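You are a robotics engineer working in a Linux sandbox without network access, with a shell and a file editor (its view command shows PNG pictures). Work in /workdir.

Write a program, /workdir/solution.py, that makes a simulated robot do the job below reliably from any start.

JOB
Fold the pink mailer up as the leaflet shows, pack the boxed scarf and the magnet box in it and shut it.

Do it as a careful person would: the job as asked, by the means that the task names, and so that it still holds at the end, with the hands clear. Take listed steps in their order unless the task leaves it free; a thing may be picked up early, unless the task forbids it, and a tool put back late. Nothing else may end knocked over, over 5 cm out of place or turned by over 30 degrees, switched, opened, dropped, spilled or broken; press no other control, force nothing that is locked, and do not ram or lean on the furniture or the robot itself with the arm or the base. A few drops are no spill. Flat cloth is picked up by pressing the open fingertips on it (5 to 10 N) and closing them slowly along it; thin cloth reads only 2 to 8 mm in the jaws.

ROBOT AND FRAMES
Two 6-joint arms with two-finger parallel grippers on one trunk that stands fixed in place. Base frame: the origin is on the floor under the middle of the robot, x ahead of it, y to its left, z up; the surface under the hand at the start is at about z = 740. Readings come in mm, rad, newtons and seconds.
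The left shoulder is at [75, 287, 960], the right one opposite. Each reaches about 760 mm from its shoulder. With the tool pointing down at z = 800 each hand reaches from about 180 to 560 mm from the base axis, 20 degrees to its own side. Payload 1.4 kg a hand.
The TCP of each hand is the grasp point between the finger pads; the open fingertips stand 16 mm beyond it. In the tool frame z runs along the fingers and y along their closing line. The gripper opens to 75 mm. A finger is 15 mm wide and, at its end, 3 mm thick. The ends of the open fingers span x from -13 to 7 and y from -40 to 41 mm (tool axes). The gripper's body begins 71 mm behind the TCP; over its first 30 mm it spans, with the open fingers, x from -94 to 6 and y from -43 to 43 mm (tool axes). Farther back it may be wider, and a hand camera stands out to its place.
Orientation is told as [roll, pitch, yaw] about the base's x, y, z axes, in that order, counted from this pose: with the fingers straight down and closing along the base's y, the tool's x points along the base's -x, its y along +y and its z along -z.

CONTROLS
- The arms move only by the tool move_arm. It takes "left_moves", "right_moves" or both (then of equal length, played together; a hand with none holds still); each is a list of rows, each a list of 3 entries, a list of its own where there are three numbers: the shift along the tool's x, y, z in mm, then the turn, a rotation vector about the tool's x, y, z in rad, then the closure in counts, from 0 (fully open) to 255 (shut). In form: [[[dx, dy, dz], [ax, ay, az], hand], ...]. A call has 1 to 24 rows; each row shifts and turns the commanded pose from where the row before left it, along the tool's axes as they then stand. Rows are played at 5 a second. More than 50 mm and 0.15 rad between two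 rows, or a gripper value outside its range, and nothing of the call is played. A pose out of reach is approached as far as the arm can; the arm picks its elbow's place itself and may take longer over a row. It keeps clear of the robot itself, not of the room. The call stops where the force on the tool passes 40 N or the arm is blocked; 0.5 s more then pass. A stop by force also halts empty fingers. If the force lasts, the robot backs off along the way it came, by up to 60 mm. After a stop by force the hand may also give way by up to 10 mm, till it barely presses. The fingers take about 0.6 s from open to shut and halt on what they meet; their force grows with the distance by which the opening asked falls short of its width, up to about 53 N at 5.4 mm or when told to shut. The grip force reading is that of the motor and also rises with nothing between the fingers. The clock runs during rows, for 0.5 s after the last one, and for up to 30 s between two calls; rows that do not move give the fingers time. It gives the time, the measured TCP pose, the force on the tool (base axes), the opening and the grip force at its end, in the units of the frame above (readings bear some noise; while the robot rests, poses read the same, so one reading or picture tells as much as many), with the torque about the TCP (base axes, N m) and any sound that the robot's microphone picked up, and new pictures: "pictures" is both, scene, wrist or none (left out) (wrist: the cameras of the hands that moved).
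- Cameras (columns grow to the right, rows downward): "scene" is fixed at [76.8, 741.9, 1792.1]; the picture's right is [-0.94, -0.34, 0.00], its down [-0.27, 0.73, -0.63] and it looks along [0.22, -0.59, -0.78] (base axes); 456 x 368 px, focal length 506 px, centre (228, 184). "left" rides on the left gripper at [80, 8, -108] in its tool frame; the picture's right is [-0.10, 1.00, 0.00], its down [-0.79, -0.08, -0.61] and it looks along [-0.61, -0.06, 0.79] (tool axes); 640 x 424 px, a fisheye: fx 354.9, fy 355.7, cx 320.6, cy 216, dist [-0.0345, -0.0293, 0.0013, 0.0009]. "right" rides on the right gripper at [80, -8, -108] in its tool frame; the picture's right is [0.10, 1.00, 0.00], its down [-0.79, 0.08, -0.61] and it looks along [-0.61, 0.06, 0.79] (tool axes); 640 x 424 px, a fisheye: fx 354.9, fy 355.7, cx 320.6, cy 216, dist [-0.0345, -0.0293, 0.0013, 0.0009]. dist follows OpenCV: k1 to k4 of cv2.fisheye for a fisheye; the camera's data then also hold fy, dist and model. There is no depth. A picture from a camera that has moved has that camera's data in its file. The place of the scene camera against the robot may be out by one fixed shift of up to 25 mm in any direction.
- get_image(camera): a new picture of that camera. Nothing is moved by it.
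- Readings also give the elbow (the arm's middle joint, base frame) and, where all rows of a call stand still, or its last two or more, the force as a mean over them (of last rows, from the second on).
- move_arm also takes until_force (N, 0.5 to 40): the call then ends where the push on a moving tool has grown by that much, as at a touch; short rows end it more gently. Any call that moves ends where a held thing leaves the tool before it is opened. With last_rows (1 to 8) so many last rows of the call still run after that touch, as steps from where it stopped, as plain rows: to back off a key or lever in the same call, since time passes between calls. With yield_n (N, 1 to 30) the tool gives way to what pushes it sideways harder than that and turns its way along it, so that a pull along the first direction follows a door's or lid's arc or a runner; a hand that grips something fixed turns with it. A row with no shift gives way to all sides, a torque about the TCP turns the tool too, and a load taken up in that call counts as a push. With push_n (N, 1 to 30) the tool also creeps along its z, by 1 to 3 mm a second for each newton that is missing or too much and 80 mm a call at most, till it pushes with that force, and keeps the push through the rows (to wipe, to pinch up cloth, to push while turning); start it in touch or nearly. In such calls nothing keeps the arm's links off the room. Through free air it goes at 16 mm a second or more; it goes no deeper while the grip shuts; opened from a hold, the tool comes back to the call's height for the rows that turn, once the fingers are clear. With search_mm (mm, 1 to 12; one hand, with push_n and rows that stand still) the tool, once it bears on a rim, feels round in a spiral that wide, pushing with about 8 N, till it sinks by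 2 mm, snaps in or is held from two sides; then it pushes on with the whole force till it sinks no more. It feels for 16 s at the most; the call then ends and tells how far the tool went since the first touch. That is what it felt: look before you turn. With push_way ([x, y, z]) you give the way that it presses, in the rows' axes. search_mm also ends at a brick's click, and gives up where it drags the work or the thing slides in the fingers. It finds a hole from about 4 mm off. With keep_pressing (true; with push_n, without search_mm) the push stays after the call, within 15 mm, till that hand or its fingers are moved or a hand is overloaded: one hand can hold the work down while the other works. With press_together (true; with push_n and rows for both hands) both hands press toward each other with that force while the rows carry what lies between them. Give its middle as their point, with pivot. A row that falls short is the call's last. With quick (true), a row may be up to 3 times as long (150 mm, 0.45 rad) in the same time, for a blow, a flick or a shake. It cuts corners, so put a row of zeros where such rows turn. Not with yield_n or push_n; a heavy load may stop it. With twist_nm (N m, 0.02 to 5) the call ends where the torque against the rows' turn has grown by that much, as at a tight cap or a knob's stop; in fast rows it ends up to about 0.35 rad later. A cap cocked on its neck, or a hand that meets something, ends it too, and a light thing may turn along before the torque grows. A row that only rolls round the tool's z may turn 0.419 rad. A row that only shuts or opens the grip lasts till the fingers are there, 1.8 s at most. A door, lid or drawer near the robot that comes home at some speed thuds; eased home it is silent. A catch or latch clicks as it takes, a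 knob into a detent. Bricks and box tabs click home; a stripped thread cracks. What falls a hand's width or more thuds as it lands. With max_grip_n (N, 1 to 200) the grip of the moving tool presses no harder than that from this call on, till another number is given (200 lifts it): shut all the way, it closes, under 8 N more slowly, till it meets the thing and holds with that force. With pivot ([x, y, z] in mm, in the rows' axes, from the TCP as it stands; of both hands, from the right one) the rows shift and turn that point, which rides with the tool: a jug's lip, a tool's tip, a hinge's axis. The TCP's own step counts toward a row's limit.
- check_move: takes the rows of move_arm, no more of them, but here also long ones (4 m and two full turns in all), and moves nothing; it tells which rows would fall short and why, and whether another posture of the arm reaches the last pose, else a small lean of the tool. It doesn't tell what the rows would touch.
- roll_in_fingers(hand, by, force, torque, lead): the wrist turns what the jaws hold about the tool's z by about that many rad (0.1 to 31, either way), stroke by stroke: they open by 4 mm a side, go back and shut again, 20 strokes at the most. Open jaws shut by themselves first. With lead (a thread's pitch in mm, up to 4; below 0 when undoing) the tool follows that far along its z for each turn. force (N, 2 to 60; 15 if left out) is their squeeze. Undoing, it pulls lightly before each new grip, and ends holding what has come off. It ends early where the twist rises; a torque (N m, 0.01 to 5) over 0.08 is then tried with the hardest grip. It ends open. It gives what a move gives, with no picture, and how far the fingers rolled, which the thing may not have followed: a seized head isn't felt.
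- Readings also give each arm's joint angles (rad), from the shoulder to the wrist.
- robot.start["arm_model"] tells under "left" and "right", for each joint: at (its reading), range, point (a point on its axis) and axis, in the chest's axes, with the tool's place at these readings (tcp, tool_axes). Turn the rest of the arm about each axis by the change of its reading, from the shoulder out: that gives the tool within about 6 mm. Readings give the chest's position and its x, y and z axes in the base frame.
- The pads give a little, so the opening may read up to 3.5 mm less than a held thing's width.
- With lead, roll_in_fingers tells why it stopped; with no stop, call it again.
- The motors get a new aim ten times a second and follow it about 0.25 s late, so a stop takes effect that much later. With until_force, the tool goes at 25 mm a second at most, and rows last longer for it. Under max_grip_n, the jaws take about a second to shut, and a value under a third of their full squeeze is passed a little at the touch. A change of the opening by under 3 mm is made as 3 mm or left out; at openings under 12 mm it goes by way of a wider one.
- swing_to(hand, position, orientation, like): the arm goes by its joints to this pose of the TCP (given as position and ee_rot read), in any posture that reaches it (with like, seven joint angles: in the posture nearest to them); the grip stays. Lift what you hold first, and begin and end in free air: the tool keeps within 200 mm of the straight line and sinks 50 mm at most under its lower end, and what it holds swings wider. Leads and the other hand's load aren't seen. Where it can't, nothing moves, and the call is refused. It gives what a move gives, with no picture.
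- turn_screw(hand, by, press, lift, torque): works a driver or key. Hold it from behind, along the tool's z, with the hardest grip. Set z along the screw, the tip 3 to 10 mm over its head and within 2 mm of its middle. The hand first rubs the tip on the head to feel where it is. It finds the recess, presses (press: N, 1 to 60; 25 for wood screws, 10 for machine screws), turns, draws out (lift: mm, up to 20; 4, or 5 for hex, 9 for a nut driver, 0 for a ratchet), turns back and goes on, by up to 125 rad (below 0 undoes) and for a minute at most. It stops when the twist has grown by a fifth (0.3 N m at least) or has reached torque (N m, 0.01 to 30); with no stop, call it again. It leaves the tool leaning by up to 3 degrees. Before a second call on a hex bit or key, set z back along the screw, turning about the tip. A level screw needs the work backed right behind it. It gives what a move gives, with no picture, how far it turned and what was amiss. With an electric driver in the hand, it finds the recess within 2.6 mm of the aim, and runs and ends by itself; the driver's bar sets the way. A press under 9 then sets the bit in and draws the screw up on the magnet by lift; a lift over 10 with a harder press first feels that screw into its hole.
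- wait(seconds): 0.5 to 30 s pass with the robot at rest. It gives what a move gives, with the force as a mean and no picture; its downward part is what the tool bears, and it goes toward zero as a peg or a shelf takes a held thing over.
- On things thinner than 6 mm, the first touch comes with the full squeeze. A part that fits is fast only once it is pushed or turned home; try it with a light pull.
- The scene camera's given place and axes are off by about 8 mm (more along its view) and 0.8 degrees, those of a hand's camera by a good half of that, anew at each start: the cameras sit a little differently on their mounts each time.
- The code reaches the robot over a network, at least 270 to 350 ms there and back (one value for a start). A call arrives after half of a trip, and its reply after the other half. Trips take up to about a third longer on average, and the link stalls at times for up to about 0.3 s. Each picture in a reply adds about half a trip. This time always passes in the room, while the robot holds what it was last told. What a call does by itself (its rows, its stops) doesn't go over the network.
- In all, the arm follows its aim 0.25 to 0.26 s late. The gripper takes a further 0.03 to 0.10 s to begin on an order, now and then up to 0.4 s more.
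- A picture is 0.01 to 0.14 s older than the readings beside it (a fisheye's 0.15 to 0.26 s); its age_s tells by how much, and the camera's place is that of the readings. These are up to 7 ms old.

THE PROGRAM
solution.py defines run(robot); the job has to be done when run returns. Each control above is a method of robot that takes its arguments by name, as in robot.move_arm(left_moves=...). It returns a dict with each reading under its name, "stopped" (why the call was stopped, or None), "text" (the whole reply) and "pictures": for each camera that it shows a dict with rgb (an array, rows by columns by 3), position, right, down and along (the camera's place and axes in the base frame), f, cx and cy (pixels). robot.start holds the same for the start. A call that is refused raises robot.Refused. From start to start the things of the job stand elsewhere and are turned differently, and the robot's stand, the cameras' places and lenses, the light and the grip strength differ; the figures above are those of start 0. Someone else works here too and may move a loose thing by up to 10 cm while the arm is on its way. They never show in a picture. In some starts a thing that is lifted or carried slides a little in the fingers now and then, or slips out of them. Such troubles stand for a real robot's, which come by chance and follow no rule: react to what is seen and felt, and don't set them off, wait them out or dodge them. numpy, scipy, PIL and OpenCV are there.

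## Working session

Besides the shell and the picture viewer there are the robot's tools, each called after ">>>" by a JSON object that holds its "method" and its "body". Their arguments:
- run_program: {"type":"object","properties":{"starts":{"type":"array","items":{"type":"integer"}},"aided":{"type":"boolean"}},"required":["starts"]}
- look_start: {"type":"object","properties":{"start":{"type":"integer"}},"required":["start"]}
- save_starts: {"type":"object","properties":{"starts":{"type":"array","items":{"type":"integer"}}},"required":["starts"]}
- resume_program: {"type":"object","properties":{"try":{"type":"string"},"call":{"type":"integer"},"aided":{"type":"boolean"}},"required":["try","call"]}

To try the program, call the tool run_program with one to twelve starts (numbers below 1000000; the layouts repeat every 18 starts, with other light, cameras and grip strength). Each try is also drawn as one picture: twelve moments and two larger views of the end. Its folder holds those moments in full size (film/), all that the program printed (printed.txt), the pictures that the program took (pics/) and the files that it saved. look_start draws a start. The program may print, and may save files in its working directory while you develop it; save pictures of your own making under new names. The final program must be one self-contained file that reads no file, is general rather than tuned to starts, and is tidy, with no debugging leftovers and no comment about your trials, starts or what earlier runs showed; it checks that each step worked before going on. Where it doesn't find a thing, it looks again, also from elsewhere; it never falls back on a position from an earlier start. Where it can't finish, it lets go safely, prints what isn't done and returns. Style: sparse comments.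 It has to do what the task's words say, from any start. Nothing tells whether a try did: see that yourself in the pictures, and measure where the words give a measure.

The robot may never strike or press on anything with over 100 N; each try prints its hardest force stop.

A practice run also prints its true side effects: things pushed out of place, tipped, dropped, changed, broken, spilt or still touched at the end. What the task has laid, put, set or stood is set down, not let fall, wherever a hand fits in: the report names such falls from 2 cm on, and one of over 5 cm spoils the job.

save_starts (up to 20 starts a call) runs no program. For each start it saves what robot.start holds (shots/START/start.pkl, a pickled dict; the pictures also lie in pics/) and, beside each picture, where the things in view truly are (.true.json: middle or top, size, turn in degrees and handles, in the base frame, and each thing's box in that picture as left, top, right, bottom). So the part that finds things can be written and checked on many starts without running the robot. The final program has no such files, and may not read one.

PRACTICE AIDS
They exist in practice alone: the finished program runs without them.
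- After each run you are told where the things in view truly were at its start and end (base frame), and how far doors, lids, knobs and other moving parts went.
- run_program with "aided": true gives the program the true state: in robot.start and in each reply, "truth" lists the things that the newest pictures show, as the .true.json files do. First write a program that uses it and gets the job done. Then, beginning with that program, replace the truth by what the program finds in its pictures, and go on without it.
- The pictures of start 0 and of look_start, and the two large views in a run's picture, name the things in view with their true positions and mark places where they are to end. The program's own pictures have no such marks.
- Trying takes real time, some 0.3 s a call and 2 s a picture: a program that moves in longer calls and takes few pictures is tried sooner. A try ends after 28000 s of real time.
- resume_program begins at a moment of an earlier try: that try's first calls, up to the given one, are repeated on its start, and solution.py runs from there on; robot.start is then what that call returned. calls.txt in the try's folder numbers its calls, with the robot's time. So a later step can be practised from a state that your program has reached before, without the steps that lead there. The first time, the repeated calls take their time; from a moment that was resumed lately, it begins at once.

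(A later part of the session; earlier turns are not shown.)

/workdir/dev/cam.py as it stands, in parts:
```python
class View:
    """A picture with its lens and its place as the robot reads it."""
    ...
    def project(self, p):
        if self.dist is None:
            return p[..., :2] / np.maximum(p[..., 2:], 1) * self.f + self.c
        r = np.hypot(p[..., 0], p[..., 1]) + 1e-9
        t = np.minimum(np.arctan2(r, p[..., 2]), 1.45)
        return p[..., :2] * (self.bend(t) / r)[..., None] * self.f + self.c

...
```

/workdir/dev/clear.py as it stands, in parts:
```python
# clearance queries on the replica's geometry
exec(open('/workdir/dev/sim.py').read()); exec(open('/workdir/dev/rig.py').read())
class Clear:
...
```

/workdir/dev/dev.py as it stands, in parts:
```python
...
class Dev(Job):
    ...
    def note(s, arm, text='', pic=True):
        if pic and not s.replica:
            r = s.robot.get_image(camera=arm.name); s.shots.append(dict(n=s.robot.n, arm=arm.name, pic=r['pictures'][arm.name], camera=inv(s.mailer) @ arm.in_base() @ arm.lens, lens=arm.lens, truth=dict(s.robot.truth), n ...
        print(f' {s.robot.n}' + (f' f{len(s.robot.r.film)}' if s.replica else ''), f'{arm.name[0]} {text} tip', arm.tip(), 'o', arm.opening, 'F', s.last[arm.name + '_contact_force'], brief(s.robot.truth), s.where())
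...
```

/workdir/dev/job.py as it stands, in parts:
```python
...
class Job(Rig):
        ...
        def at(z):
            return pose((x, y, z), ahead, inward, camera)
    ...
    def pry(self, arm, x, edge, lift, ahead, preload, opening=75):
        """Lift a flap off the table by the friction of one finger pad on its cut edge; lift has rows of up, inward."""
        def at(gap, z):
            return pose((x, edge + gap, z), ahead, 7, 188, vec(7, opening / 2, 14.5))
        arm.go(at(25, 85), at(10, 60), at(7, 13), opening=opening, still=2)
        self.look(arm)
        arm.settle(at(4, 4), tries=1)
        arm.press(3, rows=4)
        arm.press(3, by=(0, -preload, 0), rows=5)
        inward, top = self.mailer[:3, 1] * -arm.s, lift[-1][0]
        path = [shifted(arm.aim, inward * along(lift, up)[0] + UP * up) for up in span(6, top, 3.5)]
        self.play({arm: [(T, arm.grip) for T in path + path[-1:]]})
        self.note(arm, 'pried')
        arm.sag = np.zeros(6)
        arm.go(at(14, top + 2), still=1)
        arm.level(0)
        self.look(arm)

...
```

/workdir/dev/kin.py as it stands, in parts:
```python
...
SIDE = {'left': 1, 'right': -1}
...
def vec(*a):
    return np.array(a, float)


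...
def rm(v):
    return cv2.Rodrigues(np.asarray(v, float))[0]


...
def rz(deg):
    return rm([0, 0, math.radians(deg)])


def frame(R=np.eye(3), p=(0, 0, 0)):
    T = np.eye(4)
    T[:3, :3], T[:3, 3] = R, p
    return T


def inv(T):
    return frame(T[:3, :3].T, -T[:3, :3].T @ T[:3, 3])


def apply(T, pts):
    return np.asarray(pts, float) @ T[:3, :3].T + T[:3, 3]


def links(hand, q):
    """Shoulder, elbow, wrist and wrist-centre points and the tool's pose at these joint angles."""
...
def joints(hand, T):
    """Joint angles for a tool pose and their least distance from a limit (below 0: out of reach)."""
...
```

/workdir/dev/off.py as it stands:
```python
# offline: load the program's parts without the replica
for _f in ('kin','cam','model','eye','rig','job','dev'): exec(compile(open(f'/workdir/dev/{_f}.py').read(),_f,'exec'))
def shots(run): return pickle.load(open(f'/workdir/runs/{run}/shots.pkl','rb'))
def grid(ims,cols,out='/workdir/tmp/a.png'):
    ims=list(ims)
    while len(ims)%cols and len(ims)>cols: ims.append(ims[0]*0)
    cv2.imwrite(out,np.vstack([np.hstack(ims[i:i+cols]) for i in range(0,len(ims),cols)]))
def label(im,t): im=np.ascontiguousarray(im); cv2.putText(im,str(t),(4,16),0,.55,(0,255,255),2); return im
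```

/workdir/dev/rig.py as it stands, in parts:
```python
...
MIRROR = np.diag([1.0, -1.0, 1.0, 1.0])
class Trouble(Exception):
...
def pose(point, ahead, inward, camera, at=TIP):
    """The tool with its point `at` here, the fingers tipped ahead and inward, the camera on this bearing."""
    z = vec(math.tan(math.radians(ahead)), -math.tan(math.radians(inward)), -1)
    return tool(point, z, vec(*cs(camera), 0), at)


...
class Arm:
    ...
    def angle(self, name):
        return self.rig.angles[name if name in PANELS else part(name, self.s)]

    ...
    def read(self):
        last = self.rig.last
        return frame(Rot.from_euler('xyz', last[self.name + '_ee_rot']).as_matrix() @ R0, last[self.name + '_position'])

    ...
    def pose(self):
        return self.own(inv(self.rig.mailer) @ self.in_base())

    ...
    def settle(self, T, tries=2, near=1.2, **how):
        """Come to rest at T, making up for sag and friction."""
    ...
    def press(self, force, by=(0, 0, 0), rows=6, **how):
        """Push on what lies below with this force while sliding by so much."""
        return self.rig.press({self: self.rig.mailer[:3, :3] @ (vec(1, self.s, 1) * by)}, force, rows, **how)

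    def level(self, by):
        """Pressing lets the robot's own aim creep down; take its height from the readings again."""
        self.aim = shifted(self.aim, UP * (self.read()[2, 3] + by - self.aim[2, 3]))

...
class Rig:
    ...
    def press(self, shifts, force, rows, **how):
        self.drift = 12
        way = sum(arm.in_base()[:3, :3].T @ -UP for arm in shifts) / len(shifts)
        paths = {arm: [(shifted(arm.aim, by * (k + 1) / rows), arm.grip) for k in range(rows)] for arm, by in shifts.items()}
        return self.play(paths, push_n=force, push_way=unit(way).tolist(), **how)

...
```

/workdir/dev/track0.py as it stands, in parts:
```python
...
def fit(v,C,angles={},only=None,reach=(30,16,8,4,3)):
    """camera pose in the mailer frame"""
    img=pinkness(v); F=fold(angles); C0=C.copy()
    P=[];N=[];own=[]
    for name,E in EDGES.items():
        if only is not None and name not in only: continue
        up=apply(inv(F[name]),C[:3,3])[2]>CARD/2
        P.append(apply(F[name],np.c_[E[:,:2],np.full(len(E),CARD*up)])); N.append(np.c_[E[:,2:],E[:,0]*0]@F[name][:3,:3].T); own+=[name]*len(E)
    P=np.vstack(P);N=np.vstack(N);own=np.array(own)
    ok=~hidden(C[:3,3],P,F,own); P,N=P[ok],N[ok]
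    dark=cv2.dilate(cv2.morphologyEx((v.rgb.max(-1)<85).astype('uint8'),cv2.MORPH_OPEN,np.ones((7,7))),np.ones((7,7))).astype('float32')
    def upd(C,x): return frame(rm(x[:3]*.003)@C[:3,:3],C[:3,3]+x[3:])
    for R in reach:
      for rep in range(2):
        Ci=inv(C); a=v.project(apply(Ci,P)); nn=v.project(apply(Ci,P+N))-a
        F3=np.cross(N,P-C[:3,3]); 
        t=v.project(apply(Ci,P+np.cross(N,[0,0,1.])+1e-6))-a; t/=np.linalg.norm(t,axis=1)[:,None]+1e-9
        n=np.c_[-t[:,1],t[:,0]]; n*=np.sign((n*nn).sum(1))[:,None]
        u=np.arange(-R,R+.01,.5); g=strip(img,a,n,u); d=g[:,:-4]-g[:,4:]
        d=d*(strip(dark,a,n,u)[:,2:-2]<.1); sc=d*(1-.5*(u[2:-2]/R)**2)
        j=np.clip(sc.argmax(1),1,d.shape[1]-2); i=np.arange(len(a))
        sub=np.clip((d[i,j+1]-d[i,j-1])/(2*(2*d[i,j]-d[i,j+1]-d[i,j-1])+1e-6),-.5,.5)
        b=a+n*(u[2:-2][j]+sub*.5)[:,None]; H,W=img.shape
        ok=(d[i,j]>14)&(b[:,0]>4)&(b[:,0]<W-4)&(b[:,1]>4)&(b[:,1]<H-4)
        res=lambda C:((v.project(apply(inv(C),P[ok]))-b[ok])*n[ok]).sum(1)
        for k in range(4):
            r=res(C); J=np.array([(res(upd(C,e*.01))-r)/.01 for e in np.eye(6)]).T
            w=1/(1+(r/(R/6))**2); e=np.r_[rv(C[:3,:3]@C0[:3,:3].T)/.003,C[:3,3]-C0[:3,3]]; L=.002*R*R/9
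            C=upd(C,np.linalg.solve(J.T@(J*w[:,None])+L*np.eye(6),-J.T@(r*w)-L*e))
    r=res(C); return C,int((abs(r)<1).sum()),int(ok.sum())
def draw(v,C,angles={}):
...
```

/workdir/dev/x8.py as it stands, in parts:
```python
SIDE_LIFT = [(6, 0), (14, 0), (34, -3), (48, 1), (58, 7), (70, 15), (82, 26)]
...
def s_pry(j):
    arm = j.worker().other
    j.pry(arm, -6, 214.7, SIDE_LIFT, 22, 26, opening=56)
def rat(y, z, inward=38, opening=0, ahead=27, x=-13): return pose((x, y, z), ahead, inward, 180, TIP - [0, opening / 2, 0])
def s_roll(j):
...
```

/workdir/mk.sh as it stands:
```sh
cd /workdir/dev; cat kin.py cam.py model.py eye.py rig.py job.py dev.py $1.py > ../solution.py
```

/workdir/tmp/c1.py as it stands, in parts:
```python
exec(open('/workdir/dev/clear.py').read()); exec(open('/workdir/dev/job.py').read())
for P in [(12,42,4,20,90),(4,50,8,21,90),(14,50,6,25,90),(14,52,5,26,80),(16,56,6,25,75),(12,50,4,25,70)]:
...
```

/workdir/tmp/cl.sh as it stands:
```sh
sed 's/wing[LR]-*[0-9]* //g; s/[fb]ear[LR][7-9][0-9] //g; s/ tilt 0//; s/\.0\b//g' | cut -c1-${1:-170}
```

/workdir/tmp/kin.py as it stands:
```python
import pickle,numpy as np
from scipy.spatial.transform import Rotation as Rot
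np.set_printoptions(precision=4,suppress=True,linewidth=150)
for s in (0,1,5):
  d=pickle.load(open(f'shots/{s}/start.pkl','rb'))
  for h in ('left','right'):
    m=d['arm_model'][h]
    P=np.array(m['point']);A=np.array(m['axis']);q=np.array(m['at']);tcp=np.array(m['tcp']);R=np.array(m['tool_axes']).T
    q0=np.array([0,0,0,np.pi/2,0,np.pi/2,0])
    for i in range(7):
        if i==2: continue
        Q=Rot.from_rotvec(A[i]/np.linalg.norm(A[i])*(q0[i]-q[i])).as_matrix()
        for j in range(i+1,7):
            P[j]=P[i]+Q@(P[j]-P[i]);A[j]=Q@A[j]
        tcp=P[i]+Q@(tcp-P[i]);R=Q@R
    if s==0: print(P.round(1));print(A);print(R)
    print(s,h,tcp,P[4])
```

```bash
cd /workdir; cat runs/023*/out.txt | sh tmp/cl.sh 200 | tail -n +7
```

```text
 234 l roll tip [-9.5 72.6 38.1] o 54.4 F [-3.6, 2, 1.4] front90 back84 topL2 tuck32 M [425, 29] -7
 236 l roll tip [-3.6 73.1 11.6] o 29.5 F [-4.1, 2.8, 2.4] front90 back84 topL2 tuck32 M [425, 30] -7
=== s_roll call 237 t 462 front90 back84 topL2 tuck32
 239 l closed tip [-1.7 78.9 20.1] o 7.8 F [3, -1.4, -3.7] front87 back84 topL2 tuck32 M [425, 30] -7
 241 l press tip [-6.5 82.1  2.4] o 7.7 F [-9.6, 3.5, 29.4] front87 back84 topL2 tuck32 M [425, 30] -7
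 243 l press tip [-6.4 82.3  1.9] o 7.7 F [-13, 3.9, 30.7] front87 back84 topL2 tuck32 M [425, 30] -7
 246 l open tip [-3.6 84.6  4.3] o 21.5 F [-3.8, 1.5, 11] front87 back84 topL2 tuck32 M [425, 30] -7
 248 l look 89/119 tip [-15.3  85.6  68.8] moved [-5.   2.6  0. ] front87 back84 topL2 tuck32 M [426, 30] -7
=== s_latch call 249 t 479 front87 back84 topL2 tuck32
 252 l over tip [-0.6 84.1 72.1] o 3.5 F [-6.6, 2.5, 1.3] front87 back84 topL2 tuck32 M [426, 30] -7
 254 l ridge 5 tip [-4.3 85.2 61.3] o 3.5 F [-0.4, -0.3, 2.5] front87 back84 topL2 tuck32 M [426, 30] -7
 256 l ridge 12 tip [-5.5 85.2 37.3] o 3.5 F [-0.8, -0.7, 2.6] front90 back84 topL2 tuck32 M [426, 30] -7
 258 l ridge 20 tip [-4.8 80.3 14.4] o 3.6 F [-5.9, 0.1, 15.2] front89 fearL69 back81 topL2 bearL104 tuck32 M [426, 30] -8
 260 l ridge 28 tip [-10.5  84.   -2.9] o 3.6 F [-7.1, 2.4, 30.2] front86 fearL50 back78 topL2 tuck32 M [426, 30] -8
 262 l look 63/71 tip [-7.6 80.3  4.5] moved [-1.4 -3.  -1.1] front85 fearL52 back77 topL2 tuck32 M [426, 30] -8
=== s_out call 264 t 498 front83 fearL69 back77 topL2 tuck32
 269 l look 92/122 tip [-11.4  49.3  24. ] moved [-1.2  0.   1.2] front83 fearL69 back77 topL2 tuck32 M [427, 30] -8
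 275 r look 132/150 tip [  5.8 197.5  21.6] moved [ 5.9 -0.1  1.6] front83 fearL69 back77 topL2 tuck32 M [427, 30] -8
 281 r pried tip [  4.4 142.3  86.2] o 56 F [0.8, -0.8, -3.7] front83 fearL69 back77 topL2 tuck32 M [427, 30] -8
 283 r look 102/178 tip [ -2.9 206.8  92.3] moved [-2.4 -1.1 -0.6] front83 fearL69 back77 topL2 tuck32 M [427, 30] -8
 285 r look 206/299 tip [-15.8 234.   14.1] moved [ 1.3 -2.1  2.8] front83 fearL69 back77 topL2 tuck32 M [427, 30] -8
 290 r roll tip [-11.9  74.5  40.7] o 54.6 F [-3.6, -3.9, 1.3] front83 fearL69 back77 topL2 tuck32 M [427, 30] -8
 292 r roll tip [-2.6 71.9 16.7] o 29.6 F [-3.9, -3.7, 2.1] front83 fearL69 back77 topL2 tuck32 M [427, 30] -8
 294 r closed tip [-2.3 80.2 23.9] o 9.2 F [2.6, 3.7, -3.8] front83 fearL69 back77 topL2 tuck32 M [427, 30] -8
 296 r press tip [-4.8 84.9  6.3] o 9.1 F [-10.1, -2, 26] front83 fearL69 back77 topL2 tuck32 M [428, 30] -8
 298 r press tip [-4.4 84.9  6.6] o 9.1 F [-9.7, -1.5, 23.8] front83 fearL69 back77 topL2 tuck32 M [428, 30] -8
 301 r open tip [-4.3 88.8  8.4] o 21.8 F [-4.5, -2.3, 11.5] front83 fearL69 back77 topL2 tuck32 M [428, 29] -8
 303 r look 74/107 tip [-3.7 94.4 65.9] moved [ 1.1  5.2 -5.1] front83 fearL69 back77 topL2 tuck32 M [428, 29] -8
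 306 r over tip [ 0.1 83.9 70.1] o 3.8 F [-4.4, -4, -0.7] front83 fearL69 back77 topL2 tuck32 M [428, 29] -8
 308 r ridge 5 tip [-2.6 86.5 60.8] o 3.8 F [-0.6, -0.6, 2.9] front83 fearL69 back77 topL2 tuck32 M [428, 29] -8
 310 r ridge 12 tip [-0.6 84.8 36.7] o 3.8 F [-0.7, -0.2, 2.6] front85 fearL69 back77 topL2 tuck32 M [428, 29] -8
 312 r ridge 20 tip [ 2.9 65.8 29.9] o 3.5 F [-3.7, 3, 14.5] fearR113 front91 fearL69 bearR108 back80 topL2 tuck32 M [428, 29] -8
 314 r ridge 28 tip [ 0.2 52.6 18. ] o 3.4 F [-8.8, 5.2, 25.2] front90 fearL69 bearR126 back93 topL2 lid-16 tuck32 M [429, 29] -8
 316 r look 79/91 tip [-10.   74.3  23.1] moved [-1.3 -1.4  1.1] front90 fearL69 back91 topL2 lid-16 tuck32 M [429, 29] -8
=== s_side2 call 318 t 586 fearR68 front85 fearL69 back83 topL2 lid-3 tuck32
```

```bash
cd /workdir; cat runs/023*/out.txt | sh tmp/cl.sh 200 | head -7;  cat > tmp/v1.py <<'E'
exec(open('/workdir/dev/off.py').read())
S=[z for z in shots('023_start1') if z['n'] in (218,224,226,275,281,283)]
grid([label(z['pic']['rgb'][...,::-1],f"{z['n']} {z.get('note','look')}") for z in S],3)
E
python tmp/v1.py; cat tmp/seq.py
```

```text
resumed /workdir/runs/020_start1/states.pkl s_nudge
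 218 l look 100/134 tip [  9.4 194.2  19.4] moved [3.  2.1 1.5] front90 back85 tuck32 M [422, 31] -7
 224 l pried tip [  2.6 139.1  84.8] o 56.3 F [0, 0.4, -4.1] front90 back85 tuck32 M [422, 31] -7
 226 l look 120/166 tip [ -2.5 200.4  90.4] moved [-1.3 -0.7 -0. ] front90 back85 tuck32 M [423, 31] -7
=== s_pry call 227 t 444 front90 back85 tuck32
 229 l look 106/174 tip [-19.2 229.6  16.5] moved [ 2.8 -1.1 -0.2] front90 back85 tuck32 M [423, 31] -6
 234 l roll tip [-9.5 72.6 38.1] o 54.4 F [-3.6, 2, 1.4] front90 back84 topL2 tuck32 M [425, 29] -7
import sys,re
for run in sys.argv[2:]:
    for name in sys.argv[1].split(','):
        out=[];last=None
        for l in open(f'/workdir/runs/{run}/out.txt'):
            if l.startswith('   !') or not re.match(r' \d',l): continue
            m=re.search(r' '+name+r'(-?\d+)',l); v=int(m.group(1)) if m else 0
            if v!=last: out.append(f"{v}{'' if 'look' in l else '*'}@{l.split()[0]}")
            last=v
        print(run,name,' '.join(out))
```

View /workdir/tmp/a.png

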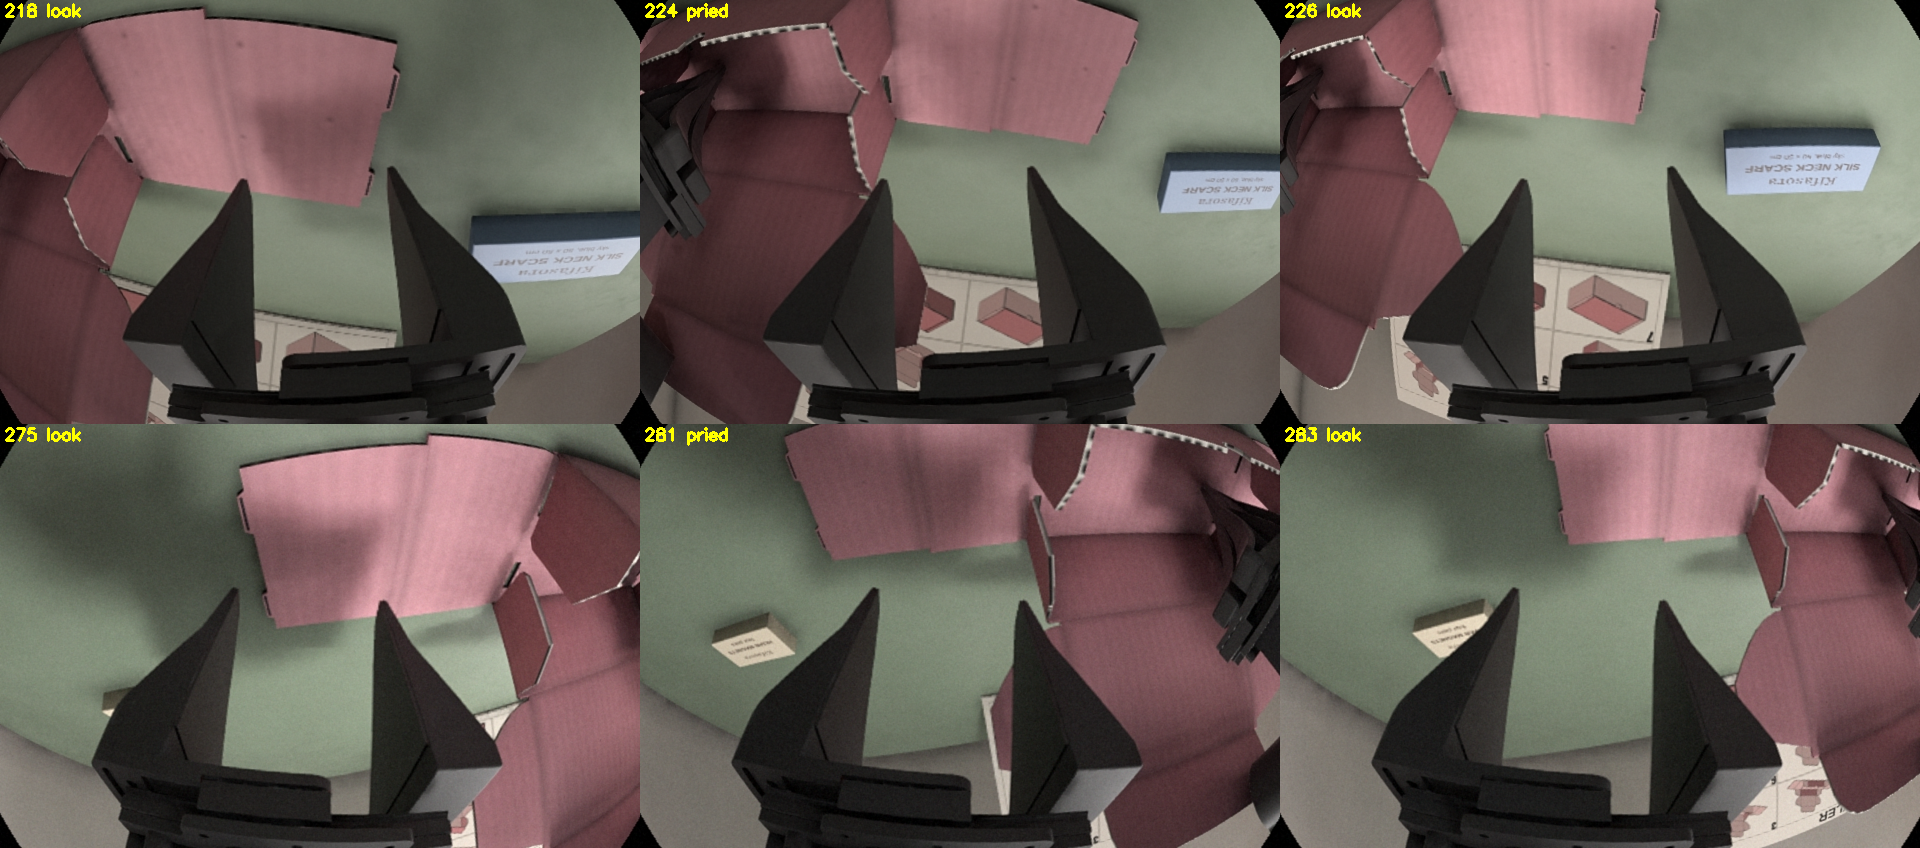

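```bash
cd /workdir && python - <<'E'
s=open('dev/job.py').read()
old=s[s.index("        arm.settle(at(4, 4), tries=1)\n"):s.index("        inward, top = self.mailer")]
new='''        arm.settle(at(4, 4), tries=1)
        self.note(arm, 'settled', False)
        arm.touch_down(3)
        self.note(arm, 'down', False)
        arm.press(3, by=(0, -preload, 0), rows=5)
        self.note(arm, 'preloaded', False)
'''
s=s.replace(old,new)
open('dev/job.py','w').write(s)
s=open('dev/rig.py').read()
s=s.replace('''    def level(self, by):''','''    def touch_down(self, force):
        for _ in range(5):
            before = self.read()[2, 3]
            self.press(force, rows=3)
            self.rig.note(self, f'touch {before - self.read()[2, 3]:.1f}', False)
            if before - self.read()[2, 3] < .7 and self.rig.last[self.name + '_contact_force'][2] > force:
                return

    def level(self, by):''')
open('dev/rig.py','w').write(s)
s=open('dev/x8.py').read()
s=s.replace('''    j.pry(arm, -6, 214.7, SIDE_LIFT, 22, 26, opening=56)
''','''    for k in range(4):
        j.pry(arm, -6, 214.7, SIDE_LIFT, 22, 26, opening=56)
        if 2 * arm.angle('outer') + arm.angle('top') + arm.angle('inner') > 6: return
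    raise Trouble('pry')
''')
open('dev/x8.py','w').write(s)
E
sh mk.sh x8
```

```text
(no output)
```

>>> {"method": "resume_program", "body": {"try": "020_start1", "call": 216, "aided": true}}

```text
start 1: the program ran to its end; ended at 586 s after 103 calls; force stops 0; side effects: mailer is still touched; mailer flap is still touched; picture: runs/024_start1/film.png
truly, at the start (base frame, mm): pink mailer middle [431.0, 20.0, 741.0], turned -90.0 degrees; boxed scarf middle [508.0, 365.0, 749.0], turned -76.0 degrees; pink mailer inside top [435.0, 20.0, 743.0], turned -90.0 degrees; magnet box middle [501.0, -305.0, 748.0], turned -91.0 degrees; pink mailer right front ear middle [348.0, -89.0, 741.0], turned to -0.0 degrees (shut 90.0, open 0.0); pink mailer front wall middle [347.0, 20.0, 741.0], turned to 0.0 degrees (shut 90.0, open 0.0); pink mailer right outer wall middle [431.0, -99.0, 741.0], turned to -0.0 degrees (shut 90.0, open 0.0); pink mailer right wall top middle [431.0, -133.0, 741.0], turned to 0.0 degrees (shut 90.0, open 0.0); pink mailer right inner wall middle [431.0, -166.0, 741.0], turned to 0.0 degrees (shut 90.0, open 0.0); pink mailer left front ear middle [348.0, 129.0, 741.0], turned to -0.0 degrees (shut 90.0, open 0.0); pink mailer right back ear middle [514.0, -88.0, 741.0], turned to 0.0 degrees (shut 90.0, open 0.0); pink mailer back wall middle [516.0, 20.0, 741.0], turned to -0.0 degrees (shut 90.0, open 0.0); pink mailer left outer wall middle [431.0, 139.0, 741.0], turned to -0.0 degrees (shut 90.0, open 0.0); pink mailer left wall top middle [431.0, 173.0, 741.0], turned to 0.0 degrees (shut 90.0, open 0.0); pink mailer left inner wall middle [431.0, 206.0, 741.0], turned to 0.0 degrees (shut 90.0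, open 0.0); pink mailer left back ear middle [514.0, 129.0, 741.0], turned to 0.0 degrees (shut 90.0, open 0.0)
truly, at the end (base frame, mm): pink mailer middle [433.0, 32.0, 741.0], turned -99.0 degrees; boxed scarf middle [508.0, 365.0, 749.0], turned -76.0 degrees; magnet box middle [501.0, -305.0, 748.0], turned -91.0 degrees; pink mailer left inner wall middle [446.0, 113.0, 773.0], turned to 94.6 degrees (shut 90.0, open 0.0); pink mailer left outer wall middle [447.0, 120.0, 772.0], turned to 89.5 degrees (shut 90.0, open 0.0); pink mailer left wall top middle [446.0, 117.0, 803.0], turned to 84.7 degrees (shut 90.0, open 0.0); pink mailer front wall middle [379.0, 41.0, 772.0], turned to 89.4 degrees (shut 90.0, open 0.0); pink mailer back wall middle [487.0, 24.0, 772.0], turned to 88.0 degrees (shut 90.0, open 0.0); pink mailer lid middle [504.0, 21.0, 853.0], turned to -15.2 degrees (shut 90.0, open 0.0); pink mailer left lid wing middle [519.0, 119.0, 853.0], turned to 1.1 degrees (shut 90.0, open 0.0); pink mailer right outer wall middle [419.0, -55.0, 772.0], turned to 89.5 degrees (shut 90.0, open 0.0); pink mailer right back ear middle [450.0, -57.0, 771.0], turned to 89.5 degrees (shut 90.0, open 0.0); pink mailer right wall top middle [420.0, -52.0, 803.0], turned to 86.7 degrees (shut 90.0, open 0.0); pink mailer right lid wing middle [486.0, -76.0, 854.0], turned to 7.1 degrees (shut 90.0, open 0.0); pink mailer tuck flap middle [508.0, 20.0, 927.0], turned to 42.0 degrees (shut 90.0, open 0.0); mailer leaflet middle [838.0, 77.0, 873.0], turned -93.0 degrees
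truly, parts that move: pink mailer right front ear turns from 90 (shut) to 0 (open) degrees: -0 at the start, -0 to 90.1 on the way, 89.5 at the end; pink mailer front wall turns from 90 (shut) to 0 (open) degrees: 0 at the start, 0 to 89.8 on the way, 89.4 at the end; pink mailer right outer wall turns from 90 (shut) to 0 (open) degrees: -0 at the start, -0 to 90.4 on the way, 89.5 at the end; pink mailer right wall top turns from 90 (shut) to 0 (open) degrees: 0 at the start, 0 to 92.4 on the way, 86.7 at the end; pink mailer right inner wall turns from 90 (shut) to 0 (open) degrees: 0 at the start, -0.7 to 110.7 on the way, 92.6 at the end; pink mailer left front ear turns from 90 (shut) to 0 (open) degrees: -0 at the start, -0 to 90.1 on the way, 89.5 at the end; pink mailer right back ear turns from 90 (shut) to 0 (open) degrees: 0 at the start, 0 to 90.1 on the way, 89.5 at the end; pink mailer back wall turns from 90 (shut) to 0 (open) degrees: -0 at the start, -0 to 88 on the way, 88 at the end
```

```bash
cd /workdir; cat runs/024*/out.txt | sh tmp/cl.sh 200 | sed 's/tuck32//'
```

```text
resumed /workdir/runs/020_start1/states.pkl s_nudge
 218 l look 100/134 tip [  9.4 194.2  19.4] moved [3.  2.1 1.5] front90 back85  M [422, 31] -7
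 220 l settled tip [  2.9 191.    8. ] o 56.3 F [5.9, -0.1, -2.6] front90 back85  M [422, 31] -7
 221 l touch 0.7 tip [  2.2 191.    7.3] o 56.2 F [2, 0.2, 5.9] front90 back85  M [422, 31] -7
 221 l down tip [  2.2 191.    7.3] o 56.2 F [2, 0.2, 5.9] front90 back85  M [422, 31] -7
 222 l preloaded tip [  2.  184.8   4.3] o 56.8 F [0.6, 7.3, 4.4] front90 back85  M [422, 31] -7
 224 l pried tip [  3.8 145.3  83.5] o 56.4 F [1, 1.5, -3.6] front90 back85 outerL16 topL38 innerL14  M [422, 31] -7
 226 l look 118/166 tip [ -2.3 200.5  90.4] moved [-0.9 -1.1 -0.2] front90 back85 topL14  M [422, 31] -7
=== s_pry call 227 t 444 front90 back85 topL14 
 229 l look 118/183 tip [-19.5 229.9  16.5] moved [ 2.  -0.8  0.3] front90 back85 topL14  M [423, 31] -6
 234 l roll tip [-8.  65.6 40.7] o 54 F [-4.1, 0.7, 3.2] front89 back85 outerL90 topL86 innerL25  M [425, 30] -7
 236 l roll tip [-6.2 74.2 10.8] o 28 F [-4.8, 3.1, 7] front89 back85 outerL89 topL94 innerL64  M [425, 30] -7
=== s_roll call 237 t 462 front89 back85 outerL89 topL95 innerL67 
 239 l closed tip [-5.5 82.1 15.8] o 8.8 F [2.4, 0.1, -9.6] front89 back85 outerL90 topL71 innerL109  M [425, 30] -7 tilt 1
 241 l press tip [-5.5 84.  10. ] o 8.9 F [-5.1, 3.6, 8.5] front89 back85 outerL90 topL76 innerL104  M [425, 30] -7
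   ! 242 heard: click, click
 243 l press tip [-5.  84.8  7.9] o 9 F [-7.2, 2.9, 18.1] front89 back85 outerL90 topL80 innerL100  M [425, 30] -7
 246 l open tip [-3.6 79.8 10. ] o 22 F [3.4, -2, -3.1] front89 back86 outerL90 topL80 innerL99  M [425, 30] -7
 248 l look 29/58 tip [-13.4  78.7  76.8] moved [-4.   0.8  0. ] front89 back86 outerL90 topL80 innerL99 lid-2  M [426, 30] -7
=== s_latch call 249 t 478 front89 back86 outerL90 topL80 innerL99 lid-2 
 252 l over tip [-1.3 84.2 72. ] o 4.1 F [-6.5, 2.5, 1.3] front89 back86 outerL90 topL80 innerL99 lid-2  M [426, 30] -7
 254 l ridge 5 tip [-4.3 85.  64.4] o 4.1 F [-1.1, -0.3, 9.9] front89 back86 outerL90 topL80 innerL99 lid-2  M [426, 30] -7
 256 l ridge 12 tip [-4.3 85.  63.9] o 4.2 F [-1.1, -0.5, 14.4] front89 back86 outerL90 topL80 innerL99 lid-2  M [426, 30] -7
 258 l ridge 20 tip [-4.4 84.6 62.9] o 4.2 F [-2.5, 0.3, 21.3] front89 back86 outerL90 topL80 innerL99 lid-2  M [426, 30] -7
 260 l ridge 28 tip [-5.1 84.8 60.2] o 4.2 F [-5.4, 2, 27.8] front89 back86 outerL90 topL85 innerL95 lid-2  M [426, 30] -7
 262 l look 1/22 tip [-2.2 84.7 67. ] moved [ 0. -0.  0.] front89 back86 outerL90 topL85 innerL94 lid-2  M [426, 30] -7
=== s_out call 264 t 497 front89 back86 outerL90 topL85 innerL94 lid-2 
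 269 l look 16/84 tip [-1.  47.4 24.6] moved [-1.  -0.1  0. ] front89 back88 outerL90 topL85 innerL94 tuck55 M [427, 30] -7 tilt 9
   ! 271 the left forearm leant on something, up to 4 N
   ! 272 the left forearm leant on something, up to 4 N
   ! 273 the left forearm leant on something, up to 5 N
 275 r look 120/149 tip [  2.9 198.5  21.1] moved [2.7 1.3 1.9] front89 back83 outerL90 topL85 innerL94 lid-18 tuck55 M [427, 30] -7
 277 r settled tip [  0.8 193.3  10.1] o 56 F [-4.1, -2.7, 2.7] front89 back83 outerL90 topL85 innerL94 lid-18 tuck55 M [427, 30] -7
 278 r touch 3 tip [  1.3 193.1   7.1] o 56 F [-2.1, -1.2, 4.4] front89 back83 outerL90 topL85 innerL94 lid-18 tuck55 M [427, 30] -8
 279 r touch 0.3 tip [  1.3 193.2   6.8] o 56 F [-4.3, -3.4, 8.6] front89 back83 outerL90 topL85 innerL94 lid-18 tuck55 M [427, 30] -8
 279 r down tip [  1.3 193.2   6.8] o 56 F [-4.3, -3.4, 8.6] front89 back83 outerL90 topL85 innerL94 lid-18 tuck55 M [427, 30] -8
 280 r preloaded tip [  0.7 184.4   5. ] o 56.4 F [-5.3, -7.9, 6.6] front89 back83 outerL90 topL85 innerL94 lid-18 tuck55 M [427, 30] -8
 282 r pried tip [  1.4 149.5  83.9] o 56.2 F [-0.3, -2.8, -2.6] front89 outerR19 topR29 innerR14 back83 outerL90 topL85 innerL94 lid-18 tuck55 M [427, 30] -8
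 284 r look 95/157 tip [ -1.4 206.9  91.2] moved [-0.9 -0.9 -0.6] front89 outerR3 topR9 back83 outerL90 topL85 innerL94 lid-18 tuck55 M [427, 30] -8
 286 r look 156/231 tip [-15.3 235.2  15.4] moved [ 1.3 -0.8  2.8] front89 outerR3 topR9 back83 outerL90 topL85 innerL94 lid-18 tuck55 M [427, 30] -8
 291 r roll tip [-4.1 63.3 46.7] o 54.5 F [-3.1, -2.2, 3.5] front89 outerR90 topR92 innerR18 back84 outerL90 topL85 innerL94 lid-15 tuck55 M [432, 34] -8
 293 r roll tip [-1.3 66.9 16.4] o 30.5 F [-3.7, -3.5, 3.5] front89 outerR89 topR92 innerR67 back84 outerL90 topL85 innerL94 lid-15 tuck55 M [432, 34] -8
 295 r closed tip [-1.7 76.6 19.1] o 9.2 F [7.3, 7.6, -5.5] front89 outerR90 topR69 innerR111 back84 outerL90 topL85 innerL94 lid-15 tuck55 M [432, 33] -9
   ! 296 heard: click, click
 297 r press tip [-0.4 78.2 11. ] o 9.2 F [-4, 2.1, 13.1] front89 outerR90 topR80 innerR100 back85 outerL90 topL85 innerL94 lid-16 tuck55 M [432, 33] -9
 299 r press tip [ 0.7 78.5  7.2] o 9.4 F [-8.3, 0.9, 21] front89 outerR90 topR80 innerR100 back85 outerL90 topL85 innerL94 lid-16 tuck55 M [432, 33] -9
 302 r open tip [ 1.4 82.4  8.8] o 22.2 F [-2.4, 0.2, 9.8] front89 outerR90 topR80 innerR99 back86 outerL90 topL85 innerL94 lid-17 tuck55 M [432, 33] -9
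 304 r look 10/66 tip [-3.4 87.5 71.7] moved [-4.   3.9  0. ] front89 outerR90 topR80 innerR99 back86 outerL90 topL85 innerL94 lid-17 tuck55 M [433, 33] -9
 307 r over tip [-2.7 84.9 70.7] o 4.6 F [-2.9, -3.6, 1.6] front89 outerR90 topR80 innerR99 back88 outerL90 topL85 innerL94 lid-16 tuck55 M [433, 33] -9
 309 r ridge 5 tip [-3.7 85.4 69.2] o 4.6 F [-5, -4.6, 7.6] front89 outerR90 topR80 innerR99 back88 outerL90 topL85 innerL94 lid-15 tuck55 M [433, 33] -9
 311 r ridge 12 tip [-3.6 85.1 68.3] o 4.4 F [-0.1, -1.5, 14.6] front89 outerR90 topR80 innerR99 back88 outerL90 topL85 innerL94 lid-15 tuck55 M [433, 33] -9
 313 r ridge 20 tip [-3.8 85.  67. ] o 4.4 F [-0.5, -1.1, 21.7] front89 outerR90 topR85 innerR95 back88 outerL90 topL85 innerL95 lid-15 tuck55 M [433, 33] -9
 315 r ridge 28 tip [-4.8 86.1 64.2] o 4.3 F [-3.8, -2.2, 27] front89 outerR90 topR87 innerR93 back88 outerL90 topL85 innerL95 lid-15 tuck55 M [433, 33] -9
 317 r look 36/54 tip [ 0.  89.7 66.2] moved [ 3.1  4.5 -3.8] front89 outerR90 topR88 innerR93 back88 outerL90 topL85 innerL95 lid-15 tuck55 M [433, 33] -9
=== s_side2 call 319 t 586 front89 outerR90 topR87 innerR93 back88 outerL90 topL85 innerL95 lid-15 tuck55
```

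```bash
cd /workdir; for s in 0 1 2 7 9 13; do echo "start $s"; grep '!' runs/020_start$s/out.txt | cut -c1-110 | head -6; done; sed -n '/=== s_square/,/=== s_front/p' runs/020_start2/out.txt | sh tmp/cl.sh 160 | head -8; cat > tmp/v1.py <<'E'
exec(open('/workdir/dev/off.py').read())
S=shots('020_start2'); import re
n0=int(re.search(r's_square call (\d+)',open('/workdir/runs/020_start2/out.txt').read())[1])
S=[z for z in S if z['n']>n0]
grid([label(np.clip((z['pic']['rgb'][...,::-1]/255)**.7*280,0,255).astype('uint8'),f"{z['n']} {z['arm']} {z.get('note','look')}") for z in [S[i] for i in (0,3,4,8,9,10)]],3)
E
python tmp/v1.py; ls runs/020_start2/film
```

```text
start 0
   ! 31 stopped in row 3 (right hand): the force on the tool passed its limit at 40 N (the readings are from a
   ! 32 stopped in row 7 (left hand): the force on the tool passed its limit at 40 N (the readings are from af
   ! 94 the right forearm leant on something, up to 13 N
   ! 96 the right forearm leant on something, up to 15 N
   ! 97 the right forearm leant on something, up to 5 N
   ! 116 stopped in row 4 (left hand): the force on the tool passed its limit at 40 N (the readings are from a
start 1
   ! 78 the left forearm leant on something, up to 13 N
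   ! 80 the left forearm leant on something, up to 15 N
   ! 251 stopped in row 4 (left hand): the force on the tool passed its limit at 40 N (the readings are from a
start 2
   ! 33 stopped in row 4 (left hand): the force on the tool passed its limit at 40 N (the readings are from af
   ! 95 the right forearm leant on something, up to 10 N
   ! 142 stopped in row 3 (right hand): the force on the tool passed its limit at 40 N (the readings are from 
start 7
   ! 63 the right forearm leant on something, up to 15 N
   ! 65 the right forearm leant on something, up to 15 N
   ! 66 the right forearm leant on something, up to 5 N
   ! 83 stopped in row 4 (left hand): the force on the tool passed its limit at 40 N (the readings are from af
start 9
   ! 32 stopped in row 4 (right hand): the force on the tool passed its limit at 40 N (the readings are from a
   ! 62 the left forearm leant on something, up to 16 N
   ! 64 the left forearm leant on something, up to 15 N
   ! 84 stopped in row 6 (right hand): the force on the tool passed its limit at 40 N (the readings are from a
start 13
   ! 94 the left forearm leant on something, up to 11 N
   ! 94 stopped in row 10 (left hand): the arm was blocked (forearm on something outside); the commanded pose 
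   ! 96 the left forearm leant on something, up to 15 N
   ! 208 stopped in row 3 (left hand): the force on the tool passed its limit at 40 N (the readings are from a
=== s_square call 93 t 153 bearL-9 bearR-17 back86
   ! 95 the right forearm leant on something, up to 10 N
 96 r look 176/188 tip [19.8 54.8 20.7] moved [ 2.4  5.6 -0.5] bearL-9 bearR-17 back81 M [410, -39] -1
 101 l look 168/204 tip [-70.3 115.5  21.4] moved [3.2 6.9 3. ] bearL-9 bearR-17 back81 M [410, -38] -1
 107 l pried tip [-73.   82.3  37.4] o 74.9 F [1.8, 4.1, -1.2] fearL43 bearL-9 bearR-17 back81 M [411, -38] -1
 109 l look 199/236 tip [-75.6 117.7  46.2] moved [-0.7 -0.1 -1.3] fearL18 bearL-9 bearR-17 back81 M [411, -38] -1
 113 l look 150/216 tip [-91.1 128.8  23.8] moved [ 0.4 -3.1  3.2] fearL18 bearL-9 bearR-17 back81 M [411, -38] -1
 118 l grip tip [-92.   95.9  11.1] o 2.3 F [0.1, 0.2, 1.6] fearL42 bearL-9 bearR-17 back81 M [411, -38] -1
00_0s.png
01_21s.png
02_43s.png
03_72s.png
04_105s.png
05_134s.png
06_167s.png
07_209s.png
08_259s.png
09_327s.png
10_411s.png
11_504s.png
```

View /workdir/tmp/a.png

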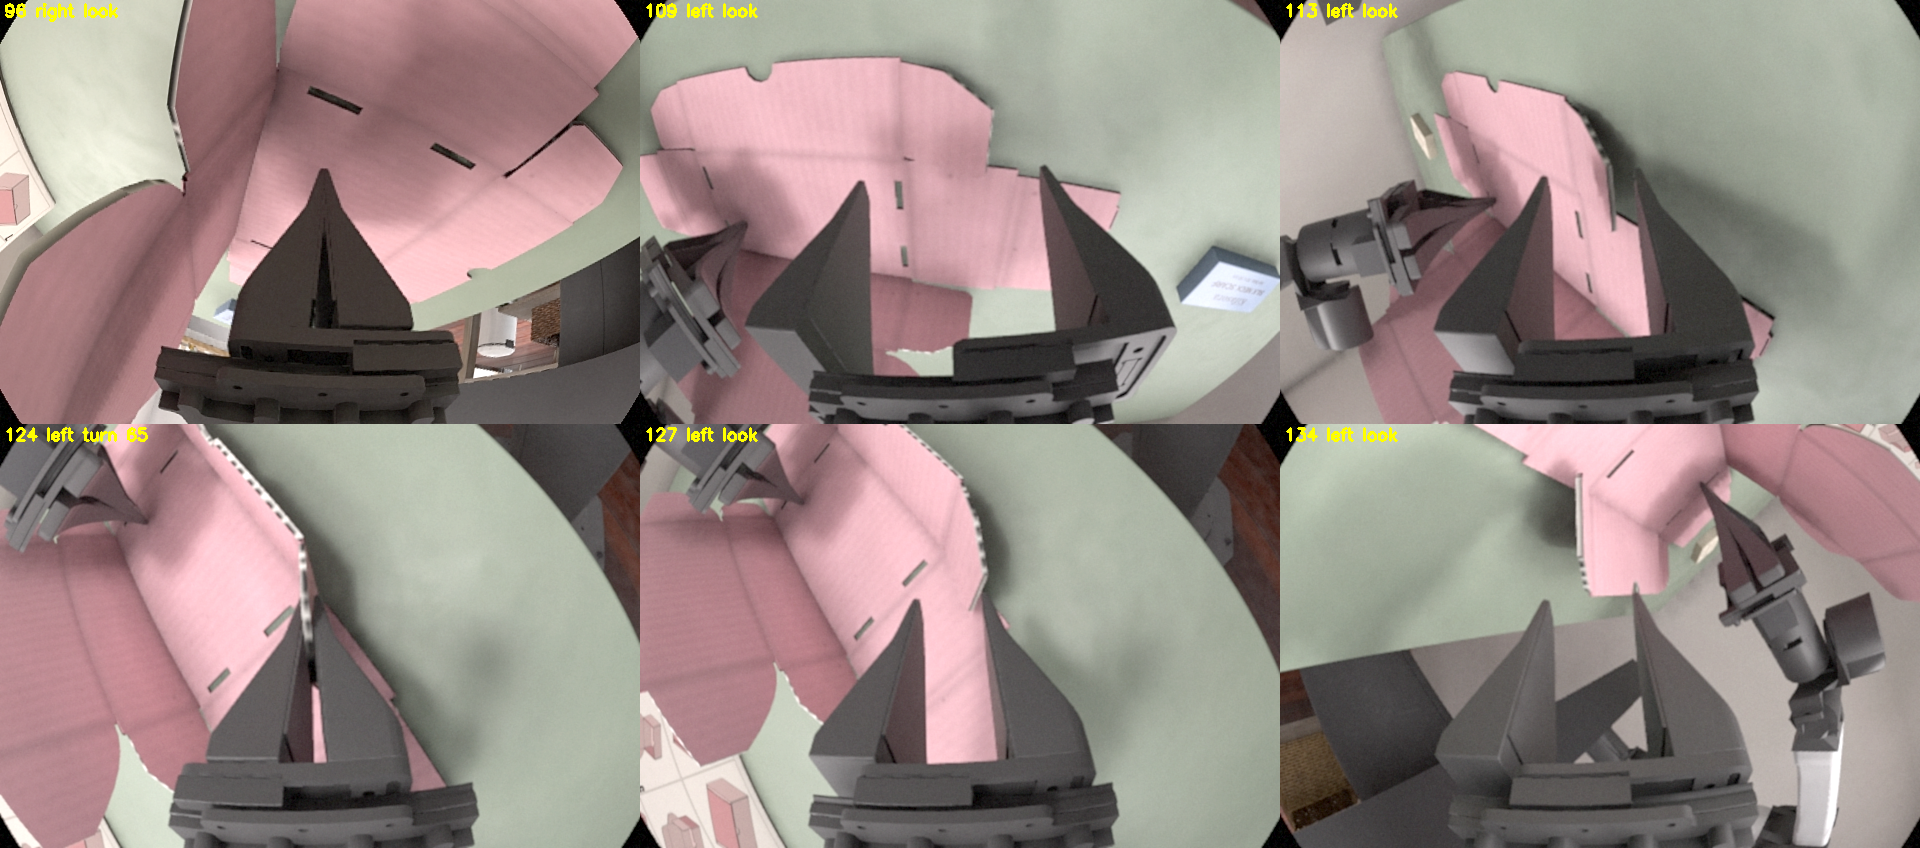

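View /workdir/runs/024_start1/film.png

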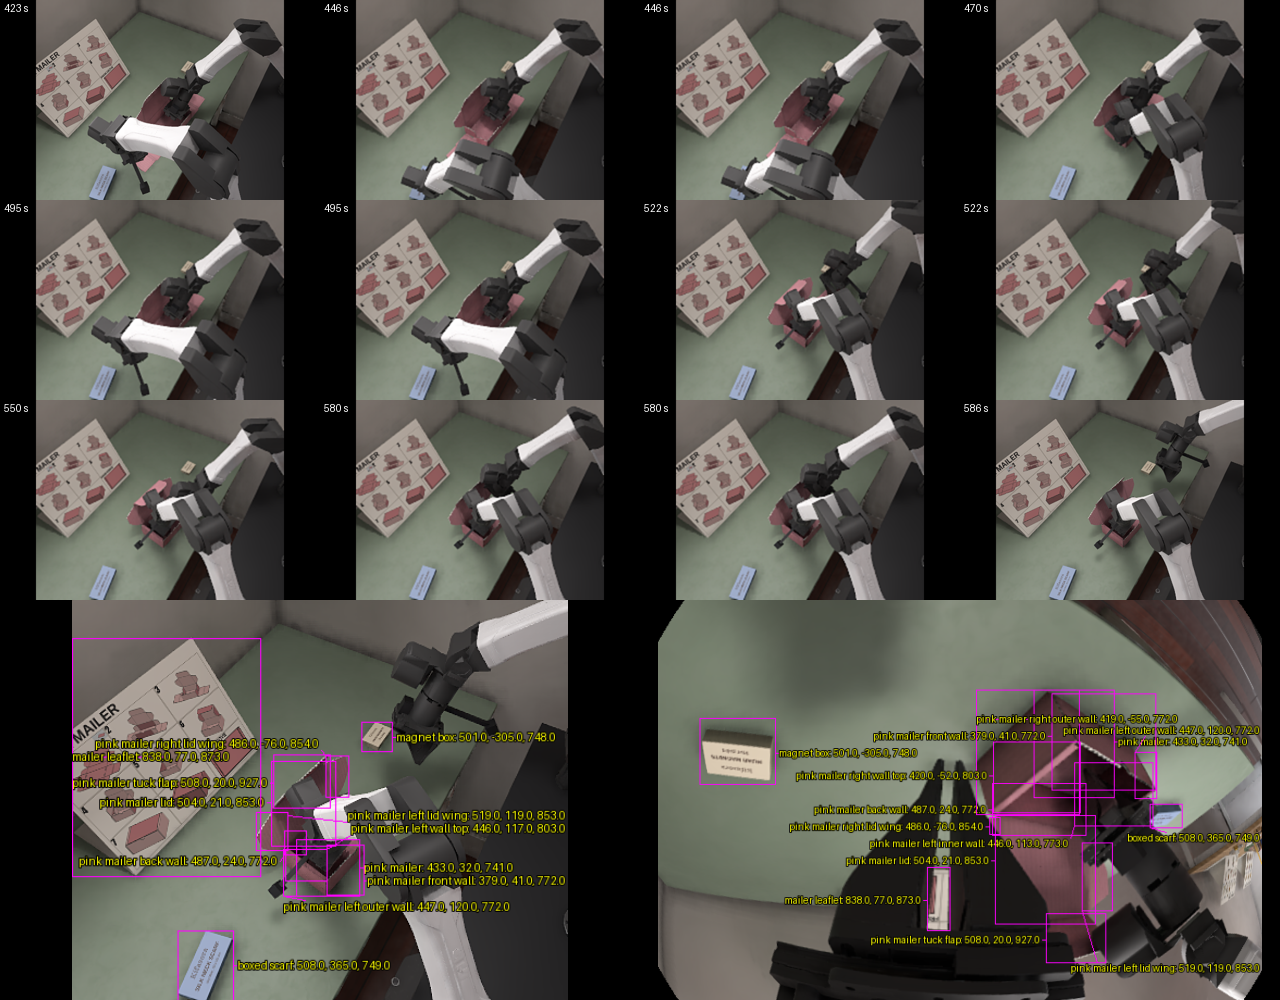

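```bash
cd /workdir; cat > tmp/v1.py <<'E'
exec(open('/workdir/dev/off.py').read())
def draw(run,n,hand,M):
    z=[z for z in shots(run) if z['n']==n][0]; v=View(z['pic']); cam=z['fit']['camera']
    T=pose((17,53,2),5,25,76); T=MIRROR@T@MIRROR if hand=='right' else T
    q=joints(hand,M@T)[0]; s=SIDE[hand]; R=rm([0,0,-s*q[0]])@rm([0,q[1]+q[2]-math.pi/2+q[3],0]); sh,el,wr,ce,U=links(hand,q)
    im=cv2.resize(np.clip((v.rgb[...,::-1]/255)**.7*280,0,255).astype('uint8'),None,fx=3,fy=3,interpolation=cv2.INTER_CUBIC)
    def line(P,c): cv2.polylines(im,[((v.project(apply(inv(M@cam),P))+.5)*3).astype('int32')],False,c,1,cv2.LINE_AA)
    a=np.linspace(0,6.29,30)
    for h in (35,60,85): line(ce+np.c_[33*np.cos(a),33*np.sin(a),h+0*a]@R.T,(0,0,255))
    for h in (-87,-150,-198): line(apply(U,np.c_[-44+29*np.cos(a),29*np.sin(a),h+0*a]),(0,255,0))
    line(apply(U,vec((3,0,14.5),(3,0,-57),(-95,0,-57))),(255,0,0)); line(np.array([ce,wr,el]),(255,0,0))
    return im
im=draw('020_start2',134,'right',frame(rz(-1),[414,-38,740]))
cv2.imwrite('tmp/a.png',im[200:1250,1150:1920])
E
python tmp/v1.py
```

```text
(no output)
```

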